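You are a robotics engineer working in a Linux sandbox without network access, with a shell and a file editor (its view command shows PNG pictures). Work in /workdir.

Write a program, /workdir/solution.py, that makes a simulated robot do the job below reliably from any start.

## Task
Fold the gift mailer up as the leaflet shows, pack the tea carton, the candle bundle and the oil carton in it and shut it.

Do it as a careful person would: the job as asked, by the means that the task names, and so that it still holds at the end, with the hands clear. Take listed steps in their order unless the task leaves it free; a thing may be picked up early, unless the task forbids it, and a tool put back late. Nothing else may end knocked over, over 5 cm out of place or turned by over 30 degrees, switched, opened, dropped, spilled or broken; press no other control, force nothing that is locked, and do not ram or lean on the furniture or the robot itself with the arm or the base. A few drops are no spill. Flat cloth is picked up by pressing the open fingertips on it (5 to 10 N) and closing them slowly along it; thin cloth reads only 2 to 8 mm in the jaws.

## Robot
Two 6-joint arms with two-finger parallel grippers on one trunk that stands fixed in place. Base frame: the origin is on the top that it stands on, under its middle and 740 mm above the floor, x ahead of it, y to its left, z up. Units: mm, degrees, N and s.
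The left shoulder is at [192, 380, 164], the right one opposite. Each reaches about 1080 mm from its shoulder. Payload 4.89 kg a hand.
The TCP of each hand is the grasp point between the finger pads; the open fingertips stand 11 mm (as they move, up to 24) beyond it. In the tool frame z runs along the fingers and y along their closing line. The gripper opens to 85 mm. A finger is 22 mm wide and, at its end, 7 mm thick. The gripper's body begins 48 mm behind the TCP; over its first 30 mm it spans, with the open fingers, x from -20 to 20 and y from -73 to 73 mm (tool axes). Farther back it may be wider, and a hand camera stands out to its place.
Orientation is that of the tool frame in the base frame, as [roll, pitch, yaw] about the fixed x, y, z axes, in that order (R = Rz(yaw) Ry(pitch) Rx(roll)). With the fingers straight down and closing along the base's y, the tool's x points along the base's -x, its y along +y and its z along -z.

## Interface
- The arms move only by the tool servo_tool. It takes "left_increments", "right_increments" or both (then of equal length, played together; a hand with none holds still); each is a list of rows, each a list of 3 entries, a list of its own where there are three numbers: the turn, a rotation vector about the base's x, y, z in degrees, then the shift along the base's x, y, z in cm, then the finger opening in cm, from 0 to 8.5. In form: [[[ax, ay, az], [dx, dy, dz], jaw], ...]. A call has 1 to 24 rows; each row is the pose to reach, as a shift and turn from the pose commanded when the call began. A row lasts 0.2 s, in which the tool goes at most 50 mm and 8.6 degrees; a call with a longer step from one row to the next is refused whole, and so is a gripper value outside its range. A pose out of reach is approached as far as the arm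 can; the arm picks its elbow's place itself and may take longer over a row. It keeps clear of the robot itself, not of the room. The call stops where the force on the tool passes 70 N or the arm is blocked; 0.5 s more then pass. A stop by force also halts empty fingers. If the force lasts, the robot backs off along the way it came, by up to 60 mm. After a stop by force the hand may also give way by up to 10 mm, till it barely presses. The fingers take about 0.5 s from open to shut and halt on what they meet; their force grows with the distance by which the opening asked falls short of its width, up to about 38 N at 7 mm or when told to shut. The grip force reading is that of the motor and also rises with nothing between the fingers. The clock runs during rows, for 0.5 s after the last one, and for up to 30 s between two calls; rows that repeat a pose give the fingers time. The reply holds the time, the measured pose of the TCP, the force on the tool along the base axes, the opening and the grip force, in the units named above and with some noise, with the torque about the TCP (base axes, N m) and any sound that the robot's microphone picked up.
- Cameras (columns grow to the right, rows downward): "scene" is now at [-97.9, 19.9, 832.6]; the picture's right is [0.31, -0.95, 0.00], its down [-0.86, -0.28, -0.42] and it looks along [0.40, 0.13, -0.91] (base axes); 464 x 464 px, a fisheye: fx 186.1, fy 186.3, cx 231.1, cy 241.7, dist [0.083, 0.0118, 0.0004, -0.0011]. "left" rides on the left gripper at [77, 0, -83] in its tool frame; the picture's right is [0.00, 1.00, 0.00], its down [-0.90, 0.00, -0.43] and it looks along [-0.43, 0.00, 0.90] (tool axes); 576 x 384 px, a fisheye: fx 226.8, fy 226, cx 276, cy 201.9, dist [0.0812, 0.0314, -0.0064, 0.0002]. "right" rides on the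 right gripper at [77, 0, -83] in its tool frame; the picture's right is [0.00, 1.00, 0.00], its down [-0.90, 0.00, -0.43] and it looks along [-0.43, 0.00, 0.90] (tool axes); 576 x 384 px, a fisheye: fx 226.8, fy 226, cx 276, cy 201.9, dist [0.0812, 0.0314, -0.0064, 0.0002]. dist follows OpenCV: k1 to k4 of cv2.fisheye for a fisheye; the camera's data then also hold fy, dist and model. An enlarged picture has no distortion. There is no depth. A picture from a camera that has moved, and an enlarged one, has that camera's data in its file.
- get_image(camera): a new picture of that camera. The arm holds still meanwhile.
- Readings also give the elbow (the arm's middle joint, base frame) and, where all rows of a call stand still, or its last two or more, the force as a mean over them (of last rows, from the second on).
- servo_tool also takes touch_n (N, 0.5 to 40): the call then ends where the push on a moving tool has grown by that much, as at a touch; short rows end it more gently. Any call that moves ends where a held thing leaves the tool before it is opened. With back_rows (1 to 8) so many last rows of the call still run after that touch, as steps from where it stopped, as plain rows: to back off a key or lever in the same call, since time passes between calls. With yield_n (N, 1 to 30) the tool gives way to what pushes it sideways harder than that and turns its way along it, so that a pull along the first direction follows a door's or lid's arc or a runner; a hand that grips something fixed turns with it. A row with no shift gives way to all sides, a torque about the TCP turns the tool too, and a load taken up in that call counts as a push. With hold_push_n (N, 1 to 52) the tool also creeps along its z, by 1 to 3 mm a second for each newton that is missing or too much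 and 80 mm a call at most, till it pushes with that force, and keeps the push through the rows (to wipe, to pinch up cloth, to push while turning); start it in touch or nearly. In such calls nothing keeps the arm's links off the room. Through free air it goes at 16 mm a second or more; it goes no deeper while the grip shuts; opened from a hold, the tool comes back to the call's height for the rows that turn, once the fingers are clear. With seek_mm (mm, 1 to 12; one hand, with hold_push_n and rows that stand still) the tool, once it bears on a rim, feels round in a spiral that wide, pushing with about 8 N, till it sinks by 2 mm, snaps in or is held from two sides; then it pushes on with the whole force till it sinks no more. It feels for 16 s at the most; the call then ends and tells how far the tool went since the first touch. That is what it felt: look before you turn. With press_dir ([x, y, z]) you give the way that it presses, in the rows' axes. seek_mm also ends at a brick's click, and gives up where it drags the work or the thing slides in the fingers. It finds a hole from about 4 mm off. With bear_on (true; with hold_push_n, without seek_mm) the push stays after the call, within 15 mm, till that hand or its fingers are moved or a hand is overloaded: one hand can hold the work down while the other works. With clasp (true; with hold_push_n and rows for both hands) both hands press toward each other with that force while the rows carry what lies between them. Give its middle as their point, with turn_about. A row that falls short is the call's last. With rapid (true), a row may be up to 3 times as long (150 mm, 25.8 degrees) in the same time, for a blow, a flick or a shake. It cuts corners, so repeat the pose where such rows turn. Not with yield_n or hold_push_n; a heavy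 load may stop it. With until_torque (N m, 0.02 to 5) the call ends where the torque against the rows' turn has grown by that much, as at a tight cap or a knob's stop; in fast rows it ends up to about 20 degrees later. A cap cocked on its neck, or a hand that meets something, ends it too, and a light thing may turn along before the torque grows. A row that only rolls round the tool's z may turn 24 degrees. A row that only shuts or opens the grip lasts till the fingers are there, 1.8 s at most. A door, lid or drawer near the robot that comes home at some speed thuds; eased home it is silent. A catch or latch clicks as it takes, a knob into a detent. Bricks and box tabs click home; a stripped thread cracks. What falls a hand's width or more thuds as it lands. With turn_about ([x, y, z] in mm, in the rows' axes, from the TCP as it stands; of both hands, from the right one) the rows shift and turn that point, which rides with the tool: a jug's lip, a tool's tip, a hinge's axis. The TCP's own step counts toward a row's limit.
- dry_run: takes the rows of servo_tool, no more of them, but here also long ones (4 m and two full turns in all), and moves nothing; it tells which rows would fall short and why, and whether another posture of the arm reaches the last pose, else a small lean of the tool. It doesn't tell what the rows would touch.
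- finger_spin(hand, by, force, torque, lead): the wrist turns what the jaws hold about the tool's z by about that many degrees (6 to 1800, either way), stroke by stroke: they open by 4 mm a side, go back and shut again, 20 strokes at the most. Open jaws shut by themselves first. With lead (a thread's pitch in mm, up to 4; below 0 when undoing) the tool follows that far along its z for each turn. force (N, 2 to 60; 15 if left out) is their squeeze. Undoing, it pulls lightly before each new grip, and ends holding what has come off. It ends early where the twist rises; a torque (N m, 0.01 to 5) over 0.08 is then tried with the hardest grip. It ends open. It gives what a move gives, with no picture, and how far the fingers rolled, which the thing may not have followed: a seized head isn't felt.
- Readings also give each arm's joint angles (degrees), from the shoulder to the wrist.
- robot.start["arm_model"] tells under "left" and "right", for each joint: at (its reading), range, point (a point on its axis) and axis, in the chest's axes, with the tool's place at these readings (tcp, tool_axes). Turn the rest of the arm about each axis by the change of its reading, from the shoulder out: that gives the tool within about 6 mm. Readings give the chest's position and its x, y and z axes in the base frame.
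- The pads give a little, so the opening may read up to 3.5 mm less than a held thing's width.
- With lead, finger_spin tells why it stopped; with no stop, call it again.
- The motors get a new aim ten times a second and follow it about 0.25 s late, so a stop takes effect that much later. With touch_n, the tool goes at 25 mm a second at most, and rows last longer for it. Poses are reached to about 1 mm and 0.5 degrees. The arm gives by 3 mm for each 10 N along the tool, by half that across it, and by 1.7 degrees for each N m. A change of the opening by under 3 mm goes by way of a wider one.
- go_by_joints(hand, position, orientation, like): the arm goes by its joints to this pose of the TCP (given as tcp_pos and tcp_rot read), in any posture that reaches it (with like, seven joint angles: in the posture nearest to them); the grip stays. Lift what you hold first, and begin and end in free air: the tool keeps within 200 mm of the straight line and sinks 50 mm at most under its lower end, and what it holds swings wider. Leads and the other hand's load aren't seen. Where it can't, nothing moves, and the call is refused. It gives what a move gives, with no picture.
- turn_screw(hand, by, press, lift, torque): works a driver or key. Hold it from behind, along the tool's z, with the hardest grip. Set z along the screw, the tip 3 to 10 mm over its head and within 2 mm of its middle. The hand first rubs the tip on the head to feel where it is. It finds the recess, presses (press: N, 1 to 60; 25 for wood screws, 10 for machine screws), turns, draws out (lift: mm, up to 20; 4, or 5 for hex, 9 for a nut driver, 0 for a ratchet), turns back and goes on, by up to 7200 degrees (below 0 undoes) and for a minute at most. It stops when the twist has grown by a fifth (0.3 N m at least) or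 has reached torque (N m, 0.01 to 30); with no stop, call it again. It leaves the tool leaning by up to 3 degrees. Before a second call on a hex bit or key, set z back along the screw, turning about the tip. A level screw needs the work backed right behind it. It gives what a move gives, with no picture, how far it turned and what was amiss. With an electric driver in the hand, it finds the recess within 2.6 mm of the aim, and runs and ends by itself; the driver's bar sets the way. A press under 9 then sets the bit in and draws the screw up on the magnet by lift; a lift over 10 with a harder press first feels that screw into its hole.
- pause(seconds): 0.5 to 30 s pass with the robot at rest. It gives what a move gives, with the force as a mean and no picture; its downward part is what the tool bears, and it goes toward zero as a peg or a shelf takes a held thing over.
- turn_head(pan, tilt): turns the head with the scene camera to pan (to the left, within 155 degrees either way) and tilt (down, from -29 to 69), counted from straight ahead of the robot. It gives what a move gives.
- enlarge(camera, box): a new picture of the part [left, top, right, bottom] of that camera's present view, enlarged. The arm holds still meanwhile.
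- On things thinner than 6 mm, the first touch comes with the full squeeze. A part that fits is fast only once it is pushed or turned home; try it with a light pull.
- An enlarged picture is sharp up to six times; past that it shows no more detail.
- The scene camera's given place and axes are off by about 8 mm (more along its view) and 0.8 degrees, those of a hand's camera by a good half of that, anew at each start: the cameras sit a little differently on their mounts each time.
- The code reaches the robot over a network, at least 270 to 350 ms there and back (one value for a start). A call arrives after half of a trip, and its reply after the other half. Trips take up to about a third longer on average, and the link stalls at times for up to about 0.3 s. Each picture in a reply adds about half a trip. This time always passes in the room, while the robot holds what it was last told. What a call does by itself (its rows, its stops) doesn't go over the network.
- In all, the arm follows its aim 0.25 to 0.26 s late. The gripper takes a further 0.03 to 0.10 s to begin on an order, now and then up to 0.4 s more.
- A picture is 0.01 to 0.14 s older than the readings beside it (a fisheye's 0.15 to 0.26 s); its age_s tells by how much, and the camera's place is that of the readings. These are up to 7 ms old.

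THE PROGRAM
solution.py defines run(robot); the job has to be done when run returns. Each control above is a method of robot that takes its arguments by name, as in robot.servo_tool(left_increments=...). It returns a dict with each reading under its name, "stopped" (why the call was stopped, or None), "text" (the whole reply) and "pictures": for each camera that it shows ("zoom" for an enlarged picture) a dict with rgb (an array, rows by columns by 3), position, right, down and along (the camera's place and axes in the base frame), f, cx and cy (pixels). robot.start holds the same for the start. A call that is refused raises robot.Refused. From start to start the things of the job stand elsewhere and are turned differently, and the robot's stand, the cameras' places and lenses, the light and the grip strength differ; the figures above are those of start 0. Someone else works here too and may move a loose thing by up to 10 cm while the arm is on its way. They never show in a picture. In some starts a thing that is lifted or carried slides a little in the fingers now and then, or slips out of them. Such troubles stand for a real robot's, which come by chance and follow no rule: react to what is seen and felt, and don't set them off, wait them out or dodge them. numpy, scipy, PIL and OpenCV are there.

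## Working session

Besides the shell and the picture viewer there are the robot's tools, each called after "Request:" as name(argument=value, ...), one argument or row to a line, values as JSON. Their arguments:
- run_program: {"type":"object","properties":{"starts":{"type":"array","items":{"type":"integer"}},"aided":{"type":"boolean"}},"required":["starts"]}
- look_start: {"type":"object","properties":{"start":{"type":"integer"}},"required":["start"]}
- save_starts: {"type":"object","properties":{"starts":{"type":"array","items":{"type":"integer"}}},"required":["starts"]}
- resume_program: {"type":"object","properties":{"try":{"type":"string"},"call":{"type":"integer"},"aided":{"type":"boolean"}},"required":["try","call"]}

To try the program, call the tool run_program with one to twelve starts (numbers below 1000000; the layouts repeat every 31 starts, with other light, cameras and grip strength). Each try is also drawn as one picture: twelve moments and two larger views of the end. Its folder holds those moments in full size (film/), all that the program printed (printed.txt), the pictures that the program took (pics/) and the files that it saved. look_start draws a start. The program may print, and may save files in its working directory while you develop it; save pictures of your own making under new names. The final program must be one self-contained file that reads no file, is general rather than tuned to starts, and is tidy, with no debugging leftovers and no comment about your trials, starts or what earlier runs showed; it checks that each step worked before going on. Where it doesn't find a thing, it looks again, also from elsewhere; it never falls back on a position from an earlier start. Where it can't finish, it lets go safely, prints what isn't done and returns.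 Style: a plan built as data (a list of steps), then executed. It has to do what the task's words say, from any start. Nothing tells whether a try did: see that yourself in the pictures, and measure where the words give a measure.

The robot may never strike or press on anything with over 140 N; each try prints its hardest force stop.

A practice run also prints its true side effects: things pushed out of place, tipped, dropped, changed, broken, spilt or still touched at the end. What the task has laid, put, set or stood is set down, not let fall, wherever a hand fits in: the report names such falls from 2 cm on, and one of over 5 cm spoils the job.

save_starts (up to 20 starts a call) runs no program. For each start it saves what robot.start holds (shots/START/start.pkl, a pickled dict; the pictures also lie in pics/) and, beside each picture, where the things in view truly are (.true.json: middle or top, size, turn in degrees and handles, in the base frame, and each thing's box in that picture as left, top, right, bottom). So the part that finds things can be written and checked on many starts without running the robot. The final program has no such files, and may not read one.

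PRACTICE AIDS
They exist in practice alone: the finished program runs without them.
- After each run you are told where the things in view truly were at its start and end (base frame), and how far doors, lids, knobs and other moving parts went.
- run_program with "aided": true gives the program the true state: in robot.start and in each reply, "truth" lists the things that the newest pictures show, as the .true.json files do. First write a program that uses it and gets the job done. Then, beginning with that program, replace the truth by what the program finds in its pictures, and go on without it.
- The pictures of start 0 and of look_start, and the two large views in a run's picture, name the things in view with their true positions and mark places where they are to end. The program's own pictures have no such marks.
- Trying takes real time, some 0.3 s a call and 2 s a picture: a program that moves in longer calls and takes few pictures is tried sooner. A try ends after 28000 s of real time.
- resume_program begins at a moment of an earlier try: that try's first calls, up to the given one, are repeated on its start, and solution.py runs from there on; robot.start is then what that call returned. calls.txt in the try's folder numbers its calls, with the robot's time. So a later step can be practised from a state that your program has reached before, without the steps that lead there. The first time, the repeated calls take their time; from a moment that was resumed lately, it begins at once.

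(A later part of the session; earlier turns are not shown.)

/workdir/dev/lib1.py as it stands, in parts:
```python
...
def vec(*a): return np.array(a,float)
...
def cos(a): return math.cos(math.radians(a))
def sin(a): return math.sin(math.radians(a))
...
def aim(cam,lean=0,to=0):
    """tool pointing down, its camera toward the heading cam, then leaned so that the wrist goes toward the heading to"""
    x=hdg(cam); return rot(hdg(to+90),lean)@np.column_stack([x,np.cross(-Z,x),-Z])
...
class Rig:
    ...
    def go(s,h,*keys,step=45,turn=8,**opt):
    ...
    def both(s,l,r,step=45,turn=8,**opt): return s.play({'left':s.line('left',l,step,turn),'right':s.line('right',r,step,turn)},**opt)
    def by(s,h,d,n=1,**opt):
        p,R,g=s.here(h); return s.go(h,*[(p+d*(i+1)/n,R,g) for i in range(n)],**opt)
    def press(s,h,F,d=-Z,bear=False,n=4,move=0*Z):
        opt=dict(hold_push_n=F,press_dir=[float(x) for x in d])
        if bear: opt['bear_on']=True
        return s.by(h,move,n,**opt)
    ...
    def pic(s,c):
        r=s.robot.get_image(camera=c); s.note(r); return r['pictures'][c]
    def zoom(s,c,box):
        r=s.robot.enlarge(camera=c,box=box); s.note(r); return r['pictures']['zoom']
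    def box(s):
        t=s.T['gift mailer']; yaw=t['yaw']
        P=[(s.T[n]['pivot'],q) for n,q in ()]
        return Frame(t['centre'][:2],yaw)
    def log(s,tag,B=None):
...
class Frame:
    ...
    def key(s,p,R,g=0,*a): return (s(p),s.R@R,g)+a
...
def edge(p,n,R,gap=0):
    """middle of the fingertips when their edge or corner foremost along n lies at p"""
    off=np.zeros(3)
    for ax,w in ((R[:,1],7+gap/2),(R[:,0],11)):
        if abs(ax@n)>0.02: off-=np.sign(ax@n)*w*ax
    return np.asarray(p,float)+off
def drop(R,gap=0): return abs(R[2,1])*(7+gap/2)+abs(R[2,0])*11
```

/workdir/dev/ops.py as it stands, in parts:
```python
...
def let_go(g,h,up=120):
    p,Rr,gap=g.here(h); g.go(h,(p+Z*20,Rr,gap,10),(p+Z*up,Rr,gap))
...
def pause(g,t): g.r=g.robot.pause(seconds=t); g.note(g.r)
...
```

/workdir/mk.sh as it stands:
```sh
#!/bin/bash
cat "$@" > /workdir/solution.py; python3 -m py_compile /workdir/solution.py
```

```bash
cd /workdir; cat dev/ops.py; echo ------; cat dev/e2.py; echo ------; cat mock.py; echo -----; cat dev/kin.py
```

```text
L,R='left','right'
class Abort(Exception): pass
def hold(g,h,B,p,cam,lean,to,F=40,via=(),then=None):
    Rh=aim(cam,lean,to); ph=vec(p[0],p[1],3+drop(Rh))
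    keys=[B.key(ph+(0,0,120),Rh),B.key(ph+(0,0,22),Rh),B.key(ph+(0,0,4),Rh,0,12)]
    if then:
        Rh=aim(cam,*then[2:]); ph=vec(then[0],then[1],3+drop(Rh)); keys.append(B.key(ph+(0,0,4),Rh))
    g.go(h,*via,*keys)
    g.press(h,F,bear=True,n=4); g.log('hold',B)
    if abs(g.tip(h)[2]-ph[2])>4.5: raise Abort('hold')
def let_go(g,h,up=120):
    p,Rr,gap=g.here(h); g.go(h,(p+Z*20,Rr,gap,10),(p+Z*up,Rr,gap))
def crease(g,h,B,E,o,cam,Lf,top=48,F=9,via=()):
    """friction lift of the flat flap's edge E (box frame), o = outward heading, Lf = radius of the edge's path"""
    O=hdg(o); V=aim(cam); P=vec(E[0],E[1],0)+O*12
    g.go(h,*via,B.key(P+Z*110,V),B.key(P+Z*22,V),B.key(P+Z*5,V,0,12))
    g.go(h,B.key(P+Z*2.0,V,0,4))
    g.press(h,3,n=6); g.log('table',B)
    d=(B.inv(g.tip(h))-P)@O+5+F/2.6
    for i in range(5):
        g.press(h,3,n=max(2,int(d/2)),move=B.d(*-O)*d); g.log('edge',B)
        f=g.force(h)@B.d(*O)
        if f>F-2.5: break
        d=min(4,(F-f)/2.2)
    c0=B.inv(g.here(h)[0])
    C=lambda t:c0+Z*Lf*sin(t)-O*Lf*(1-cos(t))
    g.go(h,*[B.key(C(t),V,0) for t in np.linspace(0,top,int(top/2.4)+1)[1:]],hold_push_n=F,press_dir=B.d(*(-O*cos(top/2)-Z*sin(top/2))).tolist()); g.log('lifted',B)
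    g.go(h,B.key(C(top)+O*20+Z*8,V,0,8),B.key(c0+O*25+Z*35,V)); g.log('let go',B)
def on_panel(B,H,o,cam,t,r,a,step=12):
    O=hdg(o); n=-O*sin(t)+Z*cos(t); Ra=aim(cam,a,o)
    return B.key(edge(H+(O*cos(t)+Z*sin(t))*r-n*1.5,-O+Z*0.5 if t<=90 else n,Ra),Ra,0,step)
def at(B,o,cam,side,d,z,a,step=12,gap=0):
    """leading corner of the inner finger d outward along the heading o, z high, tool leaning outward by a"""
    O=hdg(o); Ra=aim(cam,a,o)
    return B.key(edge(O*d+hdg(o+90)*side+Z*z,-O+Z*0.5,Ra,gap),Ra,gap,step)
def front_wall(g,B):
    hold(g,L,B,(25,35),45,22,45,via=[((480,500,260),aim(180),0)])
    o=-90; cam=180; u=-25
    crease(g,R,B,(u,-128),o,cam,67)
    H=vec(u,-61.5,1.5)
    g.go(R,at(B,o,cam,u,140,30,40),at(B,o,cam,u,135,13,40),at(B,o,cam,u,116,13,40)); g.log('under',B)
    for t,r,a in ((35,54,40),(70,52,40),(90,50,35),(110,48,25),(130,48,15),(150,48,10)):
        g.go(R,on_panel(B,H,o,cam,t,r,a)); g.log(f'push{t}',B)
    g.go(R,*[on_panel(B,H,o,cam,t,48,15) for t in (130,110,90,70)]); g.log('back',B)
    g.by(R,B.d(0,-20,60),2); g.log('off',B)
def pause(g,t): g.r=g.robot.pause(seconds=t); g.note(g.r)
def carry(g,h,B,G,cam=0,wall=80,turn=0):
    """pinch the front wall, slide the mailer from B to G"""
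    V=aim(cam); v=-61.5-45*cos(wall); u=35*(1 if cam==0 else -1)
    g.go(h,B.key((u,v,130),V,45),B.key((u,v,90),V,45),B.key((u,v,36),V,45,25))
    g.go(h,B.key((u,-61.5,36),V,12,5),B.key((u,-61.5,36),V,0),B.key((u,-61.5,36),V,0),B.key((u,-61.5,36),V,0)); g.log('pinched',B)
    dy=(G.yaw-B.yaw+180-turn)%360-180+turn; n=max(1,int(abs(dy)/20))
    g.go(h,*[Frame(B.c+(G.c-B.c)*i/n,B.yaw+dy*i/n).key((u,-61.5,36),V,0,25) for i in range(1,n+1)],turn=6); g.log('carried',G)
    g.go(h,G.key((u,-63,36),V,12),G.key((u,v,36),V,45,4),G.key((u,v,40),V,45),G.key((u,v,130),V,45)); g.log('released',G)
def overfold(g,h,B,o,cam,side,lean,r,target,dwell=5):
    O=hdg(o); H=O*61.5+hdg(o+90)*side+Z*1.5; t=target
    g.go(h,*[on_panel(B,H,o,cam,a,r,lean) for a in (100,115,130)],*[on_panel(B,H,o,cam,a,r,lean,2.5) for a in (140,150,t+3)])
    want=on_panel(B,H,o,cam,target,r,lean)[0]; n=B.d(*(-O*sin(target)+Z*cos(target)))
    for i in range(4):
        short=(want-g.tip(h))@n; g.log(f'over short {short:.1f}',B)
        if short<1 or np.linalg.norm(g.force(h))>35: break
        g.by(h,n*min(5,short*1.3),4)
    pause(g,dwell); g.log('dwell',B)
    g.go(h,*[on_panel(B,H,o,cam,a,r,lean) for a in (140,120,100,85)])
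def back_wall(g,B):
    hold(g,L,B,(-35,-28),-90,18,180,then=(-35,-37,22,-135))
    o=90; cam=0; u=-20
    P=lambda t,r,a=45,st=25:at(B,o,cam,u,61.5+r*cos(t),1.5+r*sin(t),a,st)
    g.go(R,at(B,o,cam,u,345,120,45,45),at(B,o,cam,u,335,-30,45,30),at(B,o,cam,u,283,-30,45),*[P(t,222+t*0.15) for t in range(0,101,10)]); g.log('arc',B)
    g.go(R,*[P(t,237,45,40) for t in (90,75,60,45)],P(38,280,45,40),at(B,o,cam,u,280,20,50,40),*[at(B,o,cam,u,d,z,50,st) for d,z,st in ((170,20,40),(135,26,15),(110,38,15),(85,50,15),(63,54,15))]); g.log('in',B)
    overfold(g,R,B,o,cam,u,48,53,161)
    g.go(R,at(B,o,cam,u,120,35,50),at(B,o,cam,u,200,35,50,30),B.key((230,190,50),aim(cam,40,45),0),B.key((230,120,110),aim(cam,25,0),0)); g.log('off',B)
def ear(g,h,B,su,sv,top=156,dwell=5):
    """su: side of the box, sv: -1 front, +1 back"""
    o=90-90*su; H=vec(94*su,61.5*sv,0)
    def pose(t):
        f=np.clip((60-t)/100,0,1); return aim(o+25*f*su,28+17*f,o+25*f*su) if sv>0 else aim(o+su*(min(t,130)-90),11 if 10<t<80 else 15,o+su*(min(t,130)-90))
    def K(t,z,off=0,r=45,st=12):
        d=vec(su*cos(t),-sv*sin(t),0); n=vec(-su*sin(t),-sv*cos(t),0); Ra=pose(t)
        p=edge(H+d*r-n*(1.5+off),n,Ra); p[2]=z+drop(Ra)
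        return B.key(p,Ra,0,st)
    way=[K(0,70,0,100,45),K(-40,12,0,95,30),K(-42,8,12,80,20),K(-42,7,10,50)] if sv>0 else [K(-35,85,14,45,45),K(-35,7,12,45,30)]
    g.go(h,B.key((165*su,30 if sv>0 else 0,100),pose(90),0),*way); g.log('behind',B)
    g.go(h,*[K(t,z) for t,z in ((-30,7),(-15,7),(0,7),(15,9),(30,13),(50,17),(70,19))]); g.log('ear70',B)
    g.go(h,*[K(t,z) for t,z in ((90,19),(110,18),(130,17),(top,16))]); g.log('ear',B)
    pause(g,dwell); g.log('dwell',B)
    g.go(h,*[K(t,z) for t,z in ((140,12),(120,8),(100,6),(80,6))],B.key((135*su,15*sv,45),pose(90),0),B.key((160*su,25 if sv>0 else 0,100),pose(90),0)); g.log('off',B)
def square(g,h,B,su):
    o=90-90*su; u=40*su
    W=lambda d,z,st=30:at(B,90,o,-u,d,z,50,st)
    g.go(h,B.key((215*su,110,60),aim(o-45*su,45,o+45*su),0),B.key((170*su,170,35),aim(o,50,90-20*su),0),W(150,28),W(85,40),W(61,42,6)); g.log('BW pushed',B)
    g.go(h,W(85,40),W(150,28),B.key((170*su,170,35),aim(o,50,90-20*su),0),B.key((215*su,110,60),aim(o-45*su,45,o+45*su),0),B.key((200*su,0,130),aim(o-45*su,15,o),0))
    F=lambda d,z,st=30:at(B,-90,o,60*su,d,z,10,st)
    g.go(h,F(90,130,45),F(90,52),F(61,52,6)); g.log('FW pushed',B)
    g.go(h,F(90,52),F(90,130),B.key((200*su,0,130),aim(o-45*su,15,o),0)); g.log('squared',B)
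def side_up(g,h,B,su,first=False):
    o=90-90*su; cam=-90; O=hdg(o)
    crease(g,h,B,(238.3*su,0),o,cam,68,top=66)
    def Q(d,z,a,skew,st=20):
        Ra=aim(cam+skew*su,a,o+skew*su); return B.key(edge(O*d+Z*z,-O+Z*0.5,Ra),Ra,0,st)
    P=lambda t,r,a=40,st=20:Q(98.5+r*cos(t),1.5+r*sin(t),a,28*np.clip((90-t)/50,0,1),st)
    g.go(h,Q(250,40,40,28),Q(244,13,40,28,15),Q(216,13,40,28,12)); g.log('under',B)
    for ts in ((15,25,35,45),(55,65,75,85,95,105,112)):
        g.go(h,*[P(t,117+t*0.03) for t in ts]); g.log(f'arc{ts[-1]}',B)
    g.go(h,*[P(t,120,40,40) for t in (90,75,60,45)],Q(200,50,50,28,30)); g.log('out',B)
    if first: square(g,h,B,su)
    g.go(h,Q(200,50,50,28,40),Q(185,18,50,28,30))
    g.go(h,Q(150,22,50,28),Q(125,36,48,22,15),Q(110,48,42,10,15),Q(99,58,35,0,15)); g.log('wall up',B)
def side_roll(g,h,B,su):
    o=90-90*su; cam=-90; O=hdg(o)
    def S(f,r,a,out,st=8):
        d=lambda t:O*cos(t)+Z*sin(t)
        c=O*97+Z*69.5+d(min(165,f-15))*7+d(f)*r+d(f-90)*5.5
        gap=min(75,max(0,(out-c@O)/cos(a)-3.5)); y=d(-a)
        return B.key(c+y*(gap/2+3.5),aim(cam,a,o),gap,st)
    g.go(h,at(B,o,cam,0,98,80,35,8),*[S(*k) for k in ((120,12,32,110),(135,12,30,112),(150,13,28,112),(165,15,27,110),(180,17,27,106),(195,20,27,103))]); g.log('roll195',B)
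    g.go(h,*[S(*k) for k in ((210,26,24,102),(225,32,16,101),(240,40,8,101),(255,45,3,101))]); g.log('roll255',B)
    V=aim(cam,28,-90); c=O*95+Y*20+Z*26
    g.go(h,B.key(O*93+Z*26,aim(cam),15),B.key(c,V,14),B.key(c,V,8.5),B.key(c,V,8.5)); g.log('light',B)
    for F in (20,25,35,45):
        g.press(h,F,n=6); g.log(f'press{F}',B)
        if 'click' in g.r['text']: print(g.r['heard']); break
    p=g.here(h)[0]
    g.go(h,(p+Z*4,B.R@V,30),(p+Z*4,B.R@V,30),(p+Z*90,B.R@V,30)); g.log('open',B)
------
def run(robot):
    g=Rig(robot)
    try: job(g)
    except Abort as e: print('ABORT',e)
def job(g):
    g.pic('scene'); B=g.box()
    g.go(L,B.key((-170,0,150),aim(-90,15,180)))
    let_go(g,R); g.go(R,B.key((200,0,130),aim(-90,5,0)))
    hold(g,L,B,(-25,0),-90,15,180)
    side_up(g,R,B,1)
    side_roll(g,R,B,1)
    let_go(g,L); g.both([B.key((-260,20,200),aim(-90))],[B.key((260,20,200),aim(-90))])
    g.zoom('scene',[160,130,320,290]); g.log('end',B)
------
import sys; sys.path.insert(0,'/workdir/dev'); sys.path.insert(0,'/workdir')
from kin import *
import solution
x,y,yaw=[float(a) for a in sys.argv[1:4]] if len(sys.argv)>3 else (300,-43,110)
q={'left':[-73.1,-9,109.5,100.6,90,-73.1],'right':[39.4,19.9,68.7,88.6,90,39.5]}
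m=Mock(q,[dict(name='gift mailer',centre=[x,y,2],yaw=yaw,tilt=0)])
solution.run(m); print({h:np.round(m.q[h]).tolist() for h in m.q})
-----
import numpy as np, pickle
from scipy.spatial.transform import Rotation as Rot
_st=pickle.load(open('/workdir/shots/0/start.pkl','rb'))
def _r(a,t):
    K=np.array([[0,-a[2],a[1]],[a[2],0,-a[0]],[-a[1],a[0],0]]); return np.eye(3)+np.sin(t)*K+(1-np.cos(t))*K@K
class Arm:
    def __init__(s,h):
        m=_st['arm_model'][h]; I=[0,1,3,4,5,6]
        s.at=np.array(m['at'])[I]; s.rng=np.array(m['range'])[I]; s.pt=np.array(m['point'])[I]+[0,0,164]
        s.ax=np.array(m['axis'])[I]; s.ax/=np.linalg.norm(s.ax,axis=1)[:,None]
        s.tcp=np.array(m['tcp'])+[0,0,164]; s.R0=np.array(m['tool_axes']).T
    def fk(s,q):
        R=np.eye(3); t=np.zeros(3); P=[];A=[]
        for i in range(6):
            P.append(R@s.pt[i]+t); A.append(R@s.ax[i])
            Ri=_r(s.ax[i],np.radians(q[i]-s.at[i])); t=t+R@(s.pt[i]-Ri@s.pt[i]); R=R@Ri
        return R@s.tcp+t,R@s.R0,np.array(P),np.array(A)
    def ik(s,p,R,q):
        q=np.array(q,float)
        for it in range(60):
            p1,R1,P,A=s.fk(q); e=np.r_[p-p1,300*Rot.from_matrix(R@R1.T).as_rotvec()]
            if np.linalg.norm(e)<0.05: break
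            J=np.vstack([np.cross(A,p1-P).T,300*A.T])
            d=np.degrees(J.T@np.linalg.solve(J@J.T+25*np.eye(6),e)); q+=d*min(1,15/np.abs(d).max())
        return q,np.linalg.norm(e)
    def caps(s,q):
        p,R,P,A=s.fk(q); z=R[:,2]
        w1=P[3]
        return {'sh':(P[0],P[1],62),'up':(P[1],P[2],55),'el':(P[2],P[2]+(P[3]-P[2])@A[2]*A[2],55),'fo':(P[2]+(P[3]-P[2])@A[2]*A[2],P[3],45),'w1':(P[3],P[4],45),'w2':(P[4],P[5],45),'w3':(P[5],p-z*110,42),'palm':(p-z*65-R[:,1]*50,p-z*65+R[:,1]*50,22),'cam':(p-z*83+R[:,0]*77,p-z*100+R[:,0]*40,22),'fin':(p-z*50,p+z*12,12)}
def segd(a,b,c,d):
    t=np.linspace(0,1,15)[:,None]; P=a+(b-a)*t; e=d-c
    f=np.clip((P-c)@e/max(e@e,1e-9),0,1)[:,None]; return np.linalg.norm(P-c-f*e,axis=1).min()
MAST=[(np.array([0,0,0.]),np.array([0,0,120.]),48),(np.array([0,0,120.]),np.array([-110,0,830.]),25)]
class Mock:
    """kinematics only"""
    class Refused(Exception): pass
    def __init__(s,q,truth,gap=(85,0),verbose=True):
        s.A={h:Arm(h) for h in('left','right')}; s.q={h:np.array(v,float) for h,v in q.items()}; s.g=dict(zip(('left','right'),gap)); s.t=0; s.truth=truth; s.n=0
        s.start=s.read()
    def read(s):
        r=dict(clock=round(s.t,1),stopped=None,text='',truth=s.truth,pictures={'zoom':None,'scene':None,'left':None,'right':None})
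        for h in s.A:
            p,R,_,_=s.A[h].fk(s.q[h]); r[h+'_tcp_pos']=p; r[h+'_tcp_rot']=Rot.from_matrix(R).as_euler('xyz',degrees=True)
            r[h+'_wrist_force']=np.zeros(3); r[h+'_torque']=np.zeros(3); r[h+'_finger_gap']=s.g[h]; r[h+'_gripper_force']=0; r[h+'_joint angles']=np.insert(s.q[h],2,0)
        return r
    def servo_tool(s,**k):
        rows={h:k[h+'_increments'] for h in s.A if h+'_increments' in k}; s.n+=1
        base={h:s.A[h].fk(s.q[h])[:2] for h in rows}; bad={}
        def note(k,v):
            if k not in bad or v<bad[k]: bad[k]=v
        for i in range(len(next(iter(rows.values())))):
            for h,rw in rows.items():
                a,d,g=rw[i]; q,e=s.A[h].ik(base[h][0]+10*np.array(d),Rot.from_rotvec(a,degrees=True).as_matrix()@base[h][1],s.q[h])
                if e>1: note(h+' unreachable',-e)
                if np.abs(q-s.q[h]).max()>25: note(h+' fast joint',-np.abs(q-s.q[h]).max())
                m=np.minimum(q-s.A[h].rng[:,0],s.A[h].rng[:,1]-q)
                if q[2]>154: note(h+' elbow',159-q[2])
                if m.min()<4: note(f'{h} joint{m.argmin()}',m.min())
                if min(abs(q[4]),180-abs(q[4]))<12: note(h+' wrist singular',abs(q[4]))
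                s.q[h]=q; s.g[h]=g*10
            C={h:s.A[h].caps(s.q[h]) for h in s.A}
            for a,ca in C['left'].items():
                for b,cb in C['right'].items():
                    d=segd(ca[0],ca[1],cb[0],cb[1])-ca[2]-cb[2]
                    if d<(15 if a in('palm','cam','fin','w3') and b in('palm','cam','fin','w3') else 40): note(f'L.{a}-R.{b}',d)
            for h in rows:
                for a,ca in C[h].items():
                    for mm in MAST:
                        d=segd(ca[0],ca[1],mm[0],mm[1])-ca[2]-mm[2]
                        if d<25: note(f'{h}.{a}-mast',d)
                    d=min(ca[0][2],ca[1][2])-ca[2]
                    if d<5 and a!='fin': note(f'{h}.{a}-table',d)
                    if min(ca[0][0],ca[1][0])-ca[2]<-260: note(f'{h}.{a}-wall',min(ca[0][0],ca[1][0])-ca[2])
                    if a in('w2','w3','palm','cam','fin'):
                        for b in('sh','up'):
                            cb=C[h][b]; d=segd(ca[0],ca[1],cb[0],cb[1])-ca[2]-cb[2]
                            if d<20: note(f'{h}.{a}-own {b}',d)
            s.t+=0.2
        s.t+=0.9
        if bad: print(f'   !! call {s.n}:',', '.join(f'{k} {v:.0f}' for k,v in bad.items()),{h:np.round(s.q[h]).tolist() for h in rows})
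        return s.read()
    def get_image(s,**k): return s.read()
    def enlarge(s,**k): return s.read()
    def turn_head(s,**k): return s.read()
    def pause(s,**k): s.t+=k['seconds']; return s.read()
```

```bash
cd /workdir; sed -i 's/hold(g,L,B,(-25,0),-90,15,180)/hold(g,L,B,(-31,0),-90,16,180)/' dev/e2.py; ./mk.sh dev/lib1.py dev/ops.py dev/e2.py
```

```text
(no output)
```

Request:
resume_program(
  try="041_start0",
  call=137,
  aided=true,
)

```text
start 0: the program ran to its end; ended at 397 s after 6 calls; force stops 0; side effects: gift is still touched; gift left roll is still touched; gift does not stay where it was left; picture: runs/042_start0/film.png
truly, at the start (base frame, mm): gift mailer middle [206.0, 221.0, 2.0], turned 106.0 degrees; tea carton middle [333.0, 618.0, 18.0], turned -91.0 degrees; gift mailer inside top [202.0, 220.0, 3.0], turned 106.0 degrees; candle bundle middle [173.0, 625.0, 18.0], turned -96.0 degrees; oil carton middle [253.0, 622.0, 20.0], turned -91.0 degrees; order board middle [248.0, 622.0, 4.0], turned -93.0 degrees; gift mailer left front ear middle [330.0, 128.0, 2.0], turned to -0.0 degrees (shut 90.0, open 0.0); gift mailer left inner wall middle [262.0, 22.0, 2.0], turned to 0.0 degrees (shut 90.0, open 0.0); gift mailer left wall top middle [252.0, 57.0, 2.0], turned to 0.0 degrees (shut 90.0, open 0.0); gift mailer left outer wall middle [242.0, 93.0, 2.0], turned to 0.0 degrees (shut 90.0, open 0.0); gift mailer front wall middle [297.0, 247.0, 2.0], turned to 0.0 degrees (shut 90.0, open 0.0)
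truly, at the end (base frame, mm): gift mailer middle [304.0, -21.0, 11.0], turned -90.0 degrees; gift mailer inside top [308.0, -21.0, 13.0], turned -90.0 degrees; gift mailer left inner wall middle [303.0, 74.0, 36.0], turned to 85.4 degrees (shut 90.0, open 0.0); gift mailer left outer wall middle [303.0, 80.0, 35.0], turned to 89.6 degrees (shut 90.0, open 0.0); gift mailer left back ear middle [338.0, 77.0, 34.0], turned to 89.5 degrees (shut 90.0, open 0.0); gift mailer back wall middle [366.0, -17.0, 45.0], turned to 89.2 degrees (shut 90.0, open 0.0); gift mailer left front ear middle [269.0, 76.0, 34.0], turned to 89.5 degrees (shut 90.0, open 0.0); gift mailer front wall middle [243.0, -18.0, 45.0], turned to 89.8 degrees (shut 90.0, open 0.0); gift mailer left wall top middle [303.0, 80.0, 69.0], turned to 94.9 degrees (shut 90.0, open 0.0); gift mailer right inner wall middle [306.0, -227.0, 32.0], turned to -0.1 degrees (shut 90.0, open 0.0); gift mailer right wall top middle [305.0, -190.0, 29.0], turned to -0.1 degrees (shut 90.0, open 0.0); gift mailer right front ear middle [271.0, -113.0, 54.0], turned to 89.5 degrees (shut 90.0, open 0.0); gift mailer lid middle [396.0, -8.0, 131.0], turned to -28.6 degrees (shut 90.0, open 0.0); gift mailer right lid wing middle [397.0, -120.0, 143.0], turned to -1.3 degrees (shut 90.0, open 0.0); gift mailer right back ear middle [340.0, -119.0, 55.0], turned to 74.8 degrees (shut 90.0, open 0.0); gift mailer right outer wall middle [305.0, -153.0, 25.0], turned to -0.1 degrees (shut 90.0, open 0.0)
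truly, parts that move: gift mailer left front ear turns from 90 (shut) to 0 (open) degrees: -0 at the start, -0 to 90.1 on the way, 89.5 at the end; gift mailer left inner wall turns from 90 (shut) to 0 (open) degrees: 0 at the start, 0 to 123.7 on the way, 85.4 at the end; gift mailer left wall top turns from 90 (shut) to 0 (open) degrees: 0 at the start, 0 to 94.9 on the way, 94.9 at the end; gift mailer left outer wall turns from 90 (shut) to 0 (open) degrees: 0 at the start, 0 to 90.4 on the way, 89.6 at the end; gift mailer front wall turns from 90 (shut) to 0 (open) degrees: 0 at the start, 0 to 89.8 on the way, 89.8 at the end; gift mailer right front ear turns from 90 (shut) to 0 (open) degrees: 89.5 at the start, 89.5 to 89.5 on the way, 89.5 at the end; gift mailer back wall turns from 90 (shut) to 0 (open) degrees: 89.1 at the start, 89.1 to 89.2 on the way, 89.2 at the end; gift mailer right back ear turns from 90 (shut) to 0 (open) degrees: 74.7 at the start, 74.7 to 74.8 on the way, 74.8 at the end
[6] hold t=397.2 L:-32.5,0.6,9.7 F(4.9,-4.4,36.4) g0 R:199.1,-0.6,129.4 F(-0.5,-0.4,-0.3) g0 | 304,-21,11 y-90 t6 BW=89 FW=90 LFE=90 LIW=85 LOW=90 LWT=95 L=-29 RFE=90 RLWG=-1
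ABORT hold
```

View /workdir/runs/042_start0/film.png

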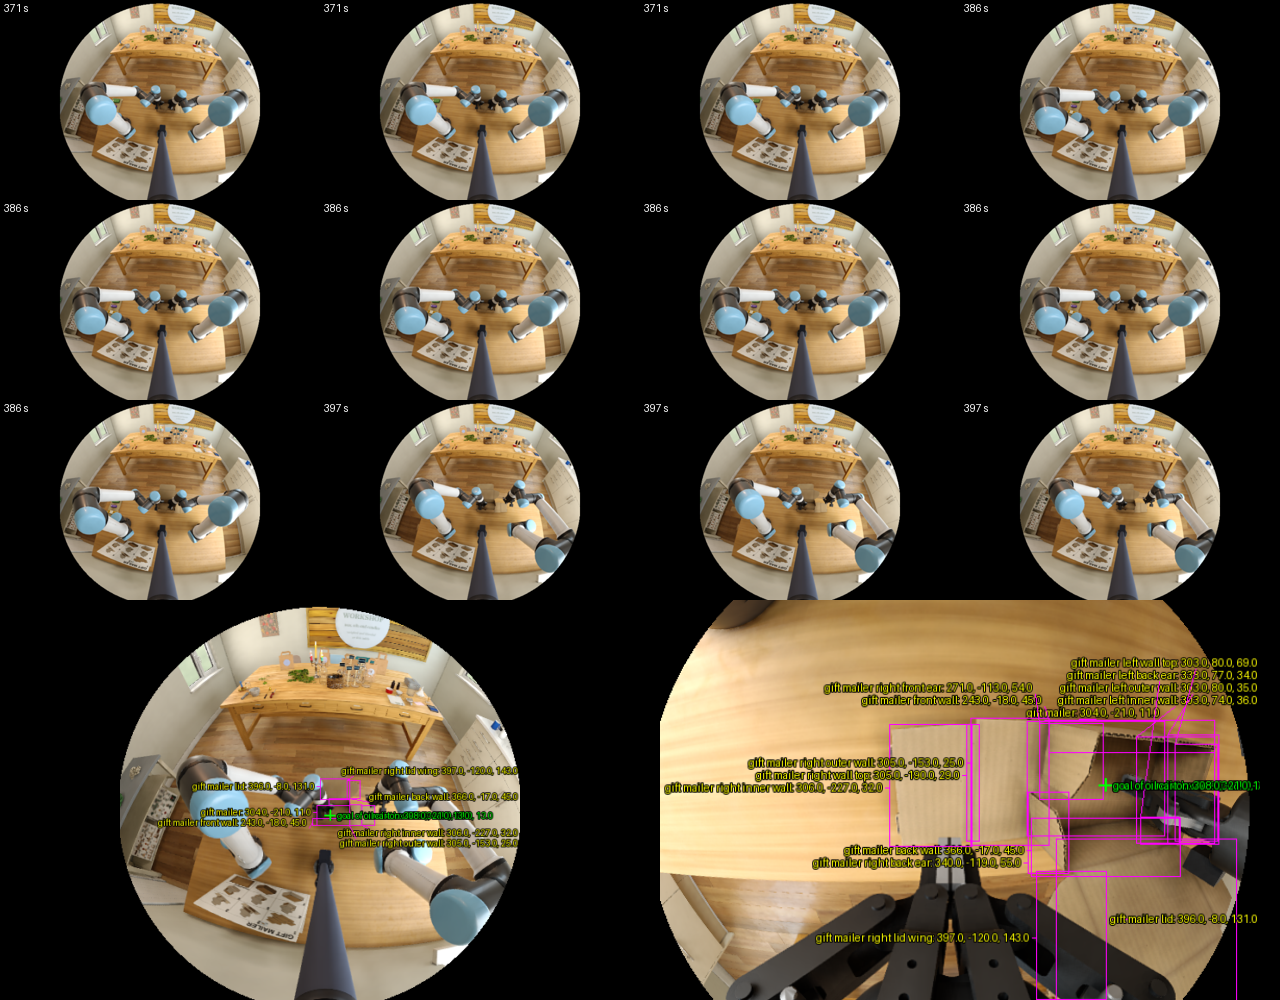

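```bash
cd /workdir; cat runs/042_start0/calls.txt | tail -12; cat runs/041_start0/printed.txt | tail -12; ls runs/042_start0/film
```

```text
132 377.0 s servo_tool
133 378.4 s servo_tool
134 380.5 s servo_tool
135 382.6 s servo_tool
136 383.0 s get_image
137 385.2 s servo_tool
138 385.6 s get_image
139 387.5 s servo_tool
140 389.3 s servo_tool
141 392.8 s servo_tool
142 395.5 s servo_tool
143 397.2 s servo_tool
right_still pressing with: 40
right_torque: [-0.19, 0.02, 0.02]
right_finger_gap: 0.0
right_gripper_force: 27.7
right_joint angles: [28.6, 8.4, 0.0, 142.4, 160.0, 74.5, -60.2]
right_elbow: [111.3, -382.8, 585.2]
left joints allow a turn about the tool's z of: [210.0, -130.0]
chest position: [-0.1, -0.1, 164.0]
chest axes: [[1.0, 0.0, 0.0006], [0.0, 1.0, 0.0], [-0.0006, 0.0, 1.0]]
head pan, tilt: [5.1, 62.1]
heard: click, click
[9] open t=385.2 L:-94.4,16.9,77.9 F(-0.1,0.4,-0.6) g40 R:29.7,2.8,5.7 F(2.3,-1.1,39.3) g0 | 305,-22,2 y-90 t0 BW=89 FW=90 LFE=90 LIW=98 LOW=90 LWT=82 L=-28 RBE=75 RFE=90 RLWG=-1
00_371s.png
01_371s.png
02_371s.png
03_386s.png
04_386s.png
05_386s.png
06_386s.png
07_386s.png
08_386s.png
09_397s.png
10_397s.png
11_397s.png
```

```bash
cd /workdir; sed -i 's/hold(g,L,B,(-31,0),-90,16,180)/hold(g,L,B,(-45,-3),180,8,180)/; s/g.go(L,B.key((-170,0,150),aim(-90,15,180)))/g.go(L,B.key((-190,0,150),aim(180,15,180)))/' dev/e2.py; ./mk.sh dev/lib1.py dev/ops.py dev/e2.py; python3 mock.py 305 -22 -90 | grep '!!\|ABORT'
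```

```text
   !! call 6: right elbow 5 {'right': [3.0, -12.0, 154.0, 142.0, 90.0, 3.0]}
   !! call 7: right elbow 5 {'right': [3.0, -11.0, 154.0, 143.0, 90.0, 3.0]}
   !! call 8: right elbow 5 {'right': [3.0, -11.0, 154.0, 143.0, 90.0, 3.0]}
   !! call 9: right elbow 5 {'right': [5.0, -10.0, 154.0, 143.0, 90.0, 5.0]}
   !! call 22: right elbow 4 {'right': [2.0, -13.0, 155.0, 143.0, 55.0, 2.0]}
```

Request:
resume_program(
  try="041_start0",
  call=137,
  aided=true,
)

```text
start 0: the program ran to its end; ended at 452 s after 28 calls; force stops 0; side effects: none; picture: runs/043_start0/film.png
truly, at the start (base frame, mm): gift mailer middle [206.0, 221.0, 2.0], turned 106.0 degrees; tea carton middle [333.0, 618.0, 18.0], turned -91.0 degrees; gift mailer inside top [202.0, 220.0, 3.0], turned 106.0 degrees; candle bundle middle [173.0, 625.0, 18.0], turned -96.0 degrees; oil carton middle [253.0, 622.0, 20.0], turned -91.0 degrees; order board middle [248.0, 622.0, 4.0], turned -93.0 degrees; gift mailer left front ear middle [330.0, 128.0, 2.0], turned to -0.0 degrees (shut 90.0, open 0.0); gift mailer left inner wall middle [262.0, 22.0, 2.0], turned to 0.0 degrees (shut 90.0, open 0.0); gift mailer left wall top middle [252.0, 57.0, 2.0], turned to 0.0 degrees (shut 90.0, open 0.0); gift mailer left outer wall middle [242.0, 93.0, 2.0], turned to 0.0 degrees (shut 90.0, open 0.0); gift mailer front wall middle [297.0, 247.0, 2.0], turned to 0.0 degrees (shut 90.0, open 0.0)
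truly, at the end (base frame, mm): gift mailer middle [310.0, -23.0, 2.0], turned -87.0 degrees; tea carton middle [333.0, 618.0, 18.0], turned -91.0 degrees; gift mailer inside top [314.0, -23.0, 3.0], turned -87.0 degrees; candle bundle middle [173.0, 625.0, 18.0], turned -96.0 degrees; oil carton middle [253.0, 622.0, 20.0], turned -91.0 degrees; gift mailer left lid wing middle [404.0, 95.0, 120.0], turned to 0.2 degrees (shut 90.0, open 0.0); gift mailer right lid wing middle [417.0, -130.0, 119.0], turned to -1.2 degrees (shut 90.0, open 0.0); gift mailer right wall top middle [315.0, -118.0, 70.0], turned to 79.7 degrees (shut 90.0, open 0.0); gift mailer left wall top middle [305.0, 72.0, 70.0], turned to 81.7 degrees (shut 90.0, open 0.0); gift mailer right outer wall middle [315.0, -122.0, 36.0], turned to 89.7 degrees (shut 90.0, open 0.0); gift mailer right inner wall middle [315.0, -114.0, 37.0], turned to 99.6 degrees (shut 90.0, open 0.0); gift mailer left outer wall middle [304.0, 75.0, 36.0], turned to 89.6 degrees (shut 90.0, open 0.0); gift mailer left back ear middle [341.0, 74.0, 36.0], turned to 89.5 degrees (shut 90.0, open 0.0); gift mailer left inner wall middle [305.0, 68.0, 37.0], turned to 97.7 degrees (shut 90.0, open 0.0); gift mailer left front ear middle [271.0, 70.0, 34.0], turned to 89.6 degrees (shut 90.0, open 0.0); gift mailer tuck flap middle [460.0, -15.0, 194.0], turned to 0.9 degrees (shut 90.0, open 0.0)
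truly, parts that move: gift mailer left front ear turns from 90 (shut) to 0 (open) degrees: -0 at the start, -0 to 89.6 on the way, 89.6 at the end; gift mailer left inner wall turns from 90 (shut) to 0 (open) degrees: 0 at the start, 0 to 97.7 on the way, 97.7 at the end; gift mailer left wall top turns from 90 (shut) to 0 (open) degrees: 0 at the start, 0 to 81.8 on the way, 81.7 at the end; gift mailer left outer wall turns from 90 (shut) to 0 (open) degrees: 0 at the start, 0 to 89.6 on the way, 89.6 at the end; gift mailer front wall turns from 90 (shut) to 0 (open) degrees: 0 at the start, 0 to 89.8 on the way, 89.7 at the end; gift mailer right front ear turns from 90 (shut) to 0 (open) degrees: 89.5 at the start, 89.5 to 90.6 on the way, 89.6 at the end; gift mailer left back ear turns from 90 (shut) to 0 (open) degrees: 89.5 at the start, 89.5 to 89.5 on the way, 89.5 at the end; gift mailer back wall turns from 90 (shut) to 0 (open) degrees: 89.2 at the start, 85.7 to 89.2 on the way, 85.9 at the end
0 | 305,-23,2 y-90 t0 BW=89 FW=90 LBE=90 LFE=90 LIW=98 LOW=90 LWT=82 L=-28 RFE=90 RIW=24
[14] under t=418.1 L:-45.7,-3.2,3.6 F(-5.3,-5.8,40.4) g0 R:226.1,-7.1,8.6 F(0.4,-0.3,0.3) g0 | 305,-23,2 y-90 t0 BW=89 FW=90 LBE=90 LFE=90 LIW=98 LOW=90 LWT=82 L=-28 RBE=75 RIW=28 ROW=2
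[15] arc45 t=420.4 L:-45.7,-3.1,3.6 F(-5.9,-5.3,40.4) g0 R:190.6,-7.3,80.8 F(1.4,0.3,-1.2) g0 | 305,-23,2 y-90 t0 BW=88 FW=90 LBE=90 LFE=90 LIW=98 LOW=90 LWT=82 RBE=76 RFE=90 RIW=48 ROW=20
[16] arc112 t=424.0 L:-45.6,-3.0,3.6 F(-5.6,-5.7,41.3) g0 R:57.3,-1.1,110.4 F(1.1,-0.4,1.9) g0 | 305,-23,2 y-90 t0 BW=86 FW=90 LBE=90 LFE=90 LIW=98 LOW=90 LWT=82 RBE=89 RFE=90 RIW=46 ROW=88
[17] out t=426.9 L:-45.5,-2.9,3.6 F(-5.3,-6.9,38.6) g0 R:208.9,-8.2,46.0 F(-0.5,0.3,-0.3) g0 | 305,-23,2 y-90 t0 BW=86 FW=90 LBE=90 LFE=90 LIW=98 LOW=90 LWT=82 RBE=89 RFE=90 RIW=25 ROW=41
[19] wall up t=431.0 L:-45.5,-2.8,3.6 F(-3.7,-3.8,39.1) g0 R:105.4,0.9,52.8 F(5.8,-1.4,-4.6) g0 | 305,-23,2 y-90 t0 BW=86 FW=90 LBE=90 LFE=90 LIW=98 LOW=90 LWT=82 RBE=91 RFE=91 RIW=24 ROW=90
[20] roll195 t=434.3 L:-45.8,-2.6,3.8 F(-3.4,-5.8,39.0) g0 R:86.9,1.7,63.0 F(-0.1,-1.2,3.0) g34 | 305,-23,2 y-90 t0 BW=86 FW=90 LBE=90 LFE=90 LIW=98 LOW=90 LWT=82 RBE=92 RFE=90 RIW=54 ROW=90
STOP stopped in row 7 (right hand): the held thing left the tool; the commanded pose is now the measured one
[21] roll255 t=437.0 L:-45.8,-2.5,3.8 F(-3.8,-5.5,39.6) g0 R:88.7,0.9,30.4 F(-2.5,0.7,0.2) g27 | 305,-23,2 y-90 t0 BW=86 FW=90 LBE=90 LFE=90 LIW=98 LOW=90 LWT=82 RBE=90 RFE=90 RIW=59 ROW=89
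[22] light t=439.2 L:-44.6,-0.0,3.8 F(-0.9,2.3,40.3) g0 R:95.3,16.9,31.1 F(3.9,-12.6,17.1) g12 | 311,-24,2 y-87 t0 BW=86 FW=90 LBE=90 LFE=90 LIW=98 LOW=90 LWT=82 RBE=90 RFE=90 RIW=108 ROW=90
[23] press20 t=441.4 L:-44.6,-0.0,3.8 F(-0.9,4.3,40.2) g0 R:95.6,19.3,27.1 F(3.7,-6.1,16.0) g11 | 311,-24,2 y-87 t0 BW=86 FW=90 LBE=90 LFE=90 LIW=98 LOW=90 LWT=82 RBE=90 RFE=90 RIW=110 ROW=90
[24] press25 t=443.4 L:-44.6,-0.0,3.8 F(-1.3,3.6,39.8) g0 R:95.8,20.9,17.9 F(6.8,-0.4,14.9) g11 | 311,-24,2 y-87 t0 BW=86 FW=90 LBE=90 LFE=90 LIW=98 LOW=90 LWT=82 RBE=90 RFE=90 RIW=101 ROW=90 <<click>>
click, click
[25] open t=445.2 L:-44.7,-0.1,3.8 F(-1.7,3.9,38.9) g0 R:95.5,20.2,103.1 F(-0.2,-0.7,-0.4) g30 | 311,-24,2 y-87 t0 BW=86 FW=90 LBE=90 LFE=90 LIW=98 LOW=90 LWT=82 RBE=90 RFE=90 RIW=100 ROW=90
[28] end t=450.7 L:-258.8,19.7,200.5 F(0.7,-0.2,-0.2) g0 R:258.8,19.4,198.9 F(-0.3,-0.1,0.1) g0 | 310,-23,2 y-87 t0 LBE=90 LIW=98 LOW=90 LWT=82 RBE=90 RFE=90 RIW=100 RLWG=-1 ROW=90 RWT=80
```

```bash
cd /workdir; ls runs/043_start0/pics; tail -3 runs/043_start0/calls.txt
```

```text
185_scene.json
185_scene.png
214_zoom.json
214_zoom.png
163 447.2 s servo_tool
164 450.7 s servo_tool
165 451.1 s enlarge
```

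View /workdir/runs/043_start0/film.png

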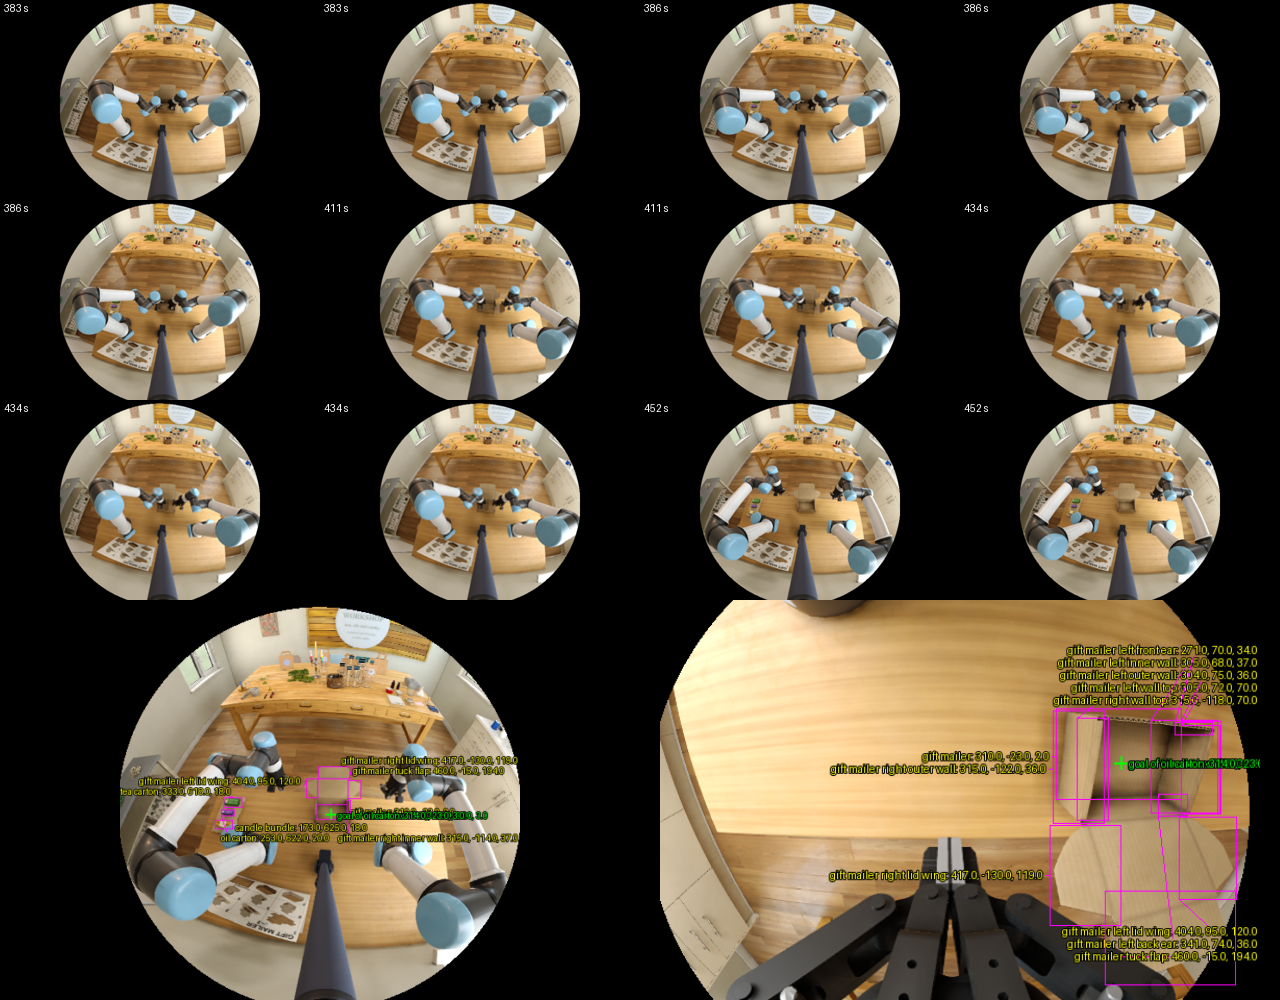

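```bash
cd /workdir; cat > dev/lidops.py <<'EOF'
def ray(a): return vec(0,cos(a),sin(a))
HINGE=vec(0,65,69.4)
def along(h,a):
    """tool whose wrist lies along ray(a), closing across it, camera outward"""
    return aim(0 if h==R else 180,90-a,90)
def tuck_key(B,h,lid,tuck,r,gap,st=25,flip=False):
    Ra=along(h,lid+tuck)
    return B.key(HINGE+ray(lid)*119.5+ray(lid+tuck)*r,Ra,gap,st)
def pinch_tuck(g,h,B,lid,r=28):
    K=lambda *a:tuck_key(B,h,lid,0,*a)
    g.go(h,K(110,70,45),K(r,70),K(r,10),K(r,0),K(r,0),K(r,0)); g.log('tuck pinched',B)
def wing(g,h,B,su,lid,top=152,dwell=5):
    S,N,U=ray(lid),ray(lid+90),X*su; o=90-90*su
    Ra=aim(-90+20*su,40,o+20*su)
    def K(t,r=45,off=0,st=14):
        d=U*cos(t)+N*sin(t); n=-U*sin(t)+N*cos(t)
        return B.key(edge(HINGE+S*66+U*87+d*r-n*(1.5+off),n,Ra),Ra,0,st)
    g.go(h,B.key((220*su,60,170),Ra,0),K(0,110,25,30),K(0,42,22),*[K(t) for t in (0,20,40,60,80)]); g.log('wing80',B)
    g.go(h,*[K(t) for t in (100,120,135)],K(top,45,0,5)); g.log('wing',B)
    pause(g,dwell); g.log('dwell',B)
    g.go(h,*[K(t) for t in (135,115,95,75)],B.key((220*su,30,170),Ra,0)); g.log('off',B)
def hold_wall(g,h,B,su,F=15):
    o=90-90*su; Rh=aim(o,20,o); p=edge(vec(93*su,-10,71),-X*su,Rh); p[2]=71+drop(Rh)-3
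    g.go(h,B.key(p+(60*su,0,70),Rh),B.key(p+Z*20,Rh),B.key(p+Z*4,Rh,0,10))
    g.press(h,F,bear=True,n=5); g.log('hold wall',B)
def fold_tuck(g,h,B,lid,r=28,top=128,dwell=5):
    K=lambda l,t,rr=r,gap=0:tuck_key(B,h,l,t,rr,gap)
    g.go(h,*[K(lid+(42-lid)*t/top,t) for t in np.linspace(0,top,9)[1:]]); g.log('tuck',B)
    pause(g,dwell); g.log('dwell',B)
    g.go(h,*[K(42+(100-42)*f,top+(70-top)*f) for f in np.linspace(0,1,7)[1:]]); g.log('lid up',B)
    pause(g,2)
    g.go(h,K(100,70,r,50),K(100,70,r,50),K(100,70,100,60)); g.log('released',B)
def cap(B,h,lid,tuck,back=0,st=12,a=36):
    C=HINGE+ray(lid)*119.5
    p1=C-ray(lid)*a-ray(lid+90)*1.5; p2=C+ray(lid+tuck)*a-ray(lid+tuck+90)*1.5
    w=lid+tuck/2-90
    return B.key((p1+p2)/2+ray(w)*back,along(h,w),np.linalg.norm(p1-p2),st)
def shut(g,h,B):
    g.go(h,B.key((0,0,290),along(h,90),60))
    k=cap(B,h,88,50,60); g.go(h,(k[0],k[1],84,45),(cap(B,h,88,50)[0],k[1],84,20)); g.log('capped',B)
    for ls in ((95,105,112),(118,124,130,136)):
        g.go(h,*[cap(B,h,l,65) for l in ls]); g.log(f'lid{ls[-1]}',B)
    g.go(h,*[cap(B,h,138,t) for t in (80,95,105,114)]); g.log('tucked',B)
    g.go(h,*[cap(B,h,l,112) for l in (145,150,155,160)]); g.log('lid160',B)
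    def rear(lid,w,gap,s=83.5,st=10):
        p1=HINGE+ray(lid)*s-ray(lid+90)*1.5
        return B.key(p1+ray(w+90)*gap/2,along(h,w),gap,st)
    g.go(h,rear(160,120,65),rear(160,100,65),rear(162,78,65),rear(170,78,65),rear(177,78,65)); g.log('lid177',B)
    g.press(h,12,n=6); g.log('pressed',B)
    g.by(h,Z*60,4); g.log('up',B)
EOF
cat > dev/e3.py <<'EOF'
def run(robot):
    g=Rig(robot)
    try: job(g)
    except Abort as e: print('ABORT',e)
def job(g):
    g.pic('scene'); B=g.box(); lid=58
    for a,b,su in ((L,R,1),(R,L,-1)):
        g.go(a,B.key((-120*su,150,290),along(a,lid),70))
        pinch_tuck(g,a,B,lid)
        wing(g,b,B,su,lid)
        if a==L:
            g.go(a,tuck_key(B,a,lid,0,28,60),tuck_key(B,a,lid,0,110,60),B.key((-220*su,120,280),along(a,lid),0)); g.log('released',B)
    hold_wall(g,L,B,-1)
    fold_tuck(g,R,B,lid)
    shut(g,R,B)
    let_go(g,L); g.both([B.key((-260,20,200),aim(180))],[B.key((260,20,200),aim(0))])
    g.zoom('scene',[160,130,320,290]); g.log('end',B)
EOF
./mk.sh dev/lib1.py dev/ops.py dev/lidops.py dev/e3.py; python3 mock.py 310 -23 -87 | grep '!!\|ABORT'
```

```text
   !! call 1: L.w2-R.palm -2, L.w2-R.w2 -22, L.w2-R.w3 -19, L.w3-R.w2 1, L.w3-R.palm -21, L.palm-R.palm -28, L.w1-R.w2 17, L.w1-R.w3 21, L.w2-R.fin 28, L.w3-R.w3 -12, L.w3-R.fin 6, L.palm-R.w2 23, L.palm-R.w3 -4, L.palm-R.cam 12, L.palm-R.fin -16, L.cam-R.palm 4, L.fin-R.fin -6 {'left': [18.0, 16.0, 75.0, 61.0, 79.0, -72.0]}
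   !! call 2: L.w1-R.w2 -24, L.w1-R.w3 -22, L.w2-R.w2 -19, L.w2-R.w3 -16, L.w2-R.palm -7, L.w2-R.fin 36, L.w3-R.w2 17, L.w3-R.w3 3, L.w3-R.palm 4, L.palm-R.w2 32, L.palm-R.w3 4, L.palm-R.palm -25, L.palm-R.fin -12, L.cam-R.palm 14, L.fin-R.fin 6, L.fo-R.w2 9, L.fo-R.w3 12, L.w1-R.palm 12, L.fo-R.palm 32, L.w1-R.cam 38, L.w2-R.cam 38 {'left': [27.0, 28.0, 73.0, 72.0, 74.0, -64.0]}
   !! call 3: L.w1-R.w2 -35, L.w1-R.w3 -32, L.w1-R.palm 37, L.w2-R.w2 -35, L.w2-R.w3 -32, L.w2-R.palm 3, L.w2-R.cam 37, L.w2-R.fin 27, L.palm-R.fin -13, L.palm-R.palm 13 {'right': [-2.0, -2.0, 125.0, 104.0, 54.0, -31.0]}
   !! call 17: right.w1-mast -0, right.w2-mast -0 {'right': [69.0, 32.0, 134.0, 232.0, 154.0, -69.0]}
   !! call 18: right.w1-mast -3, right.w2-mast -3 {'right': [79.0, 27.0, 137.0, 218.0, 163.0, -56.0]}
```

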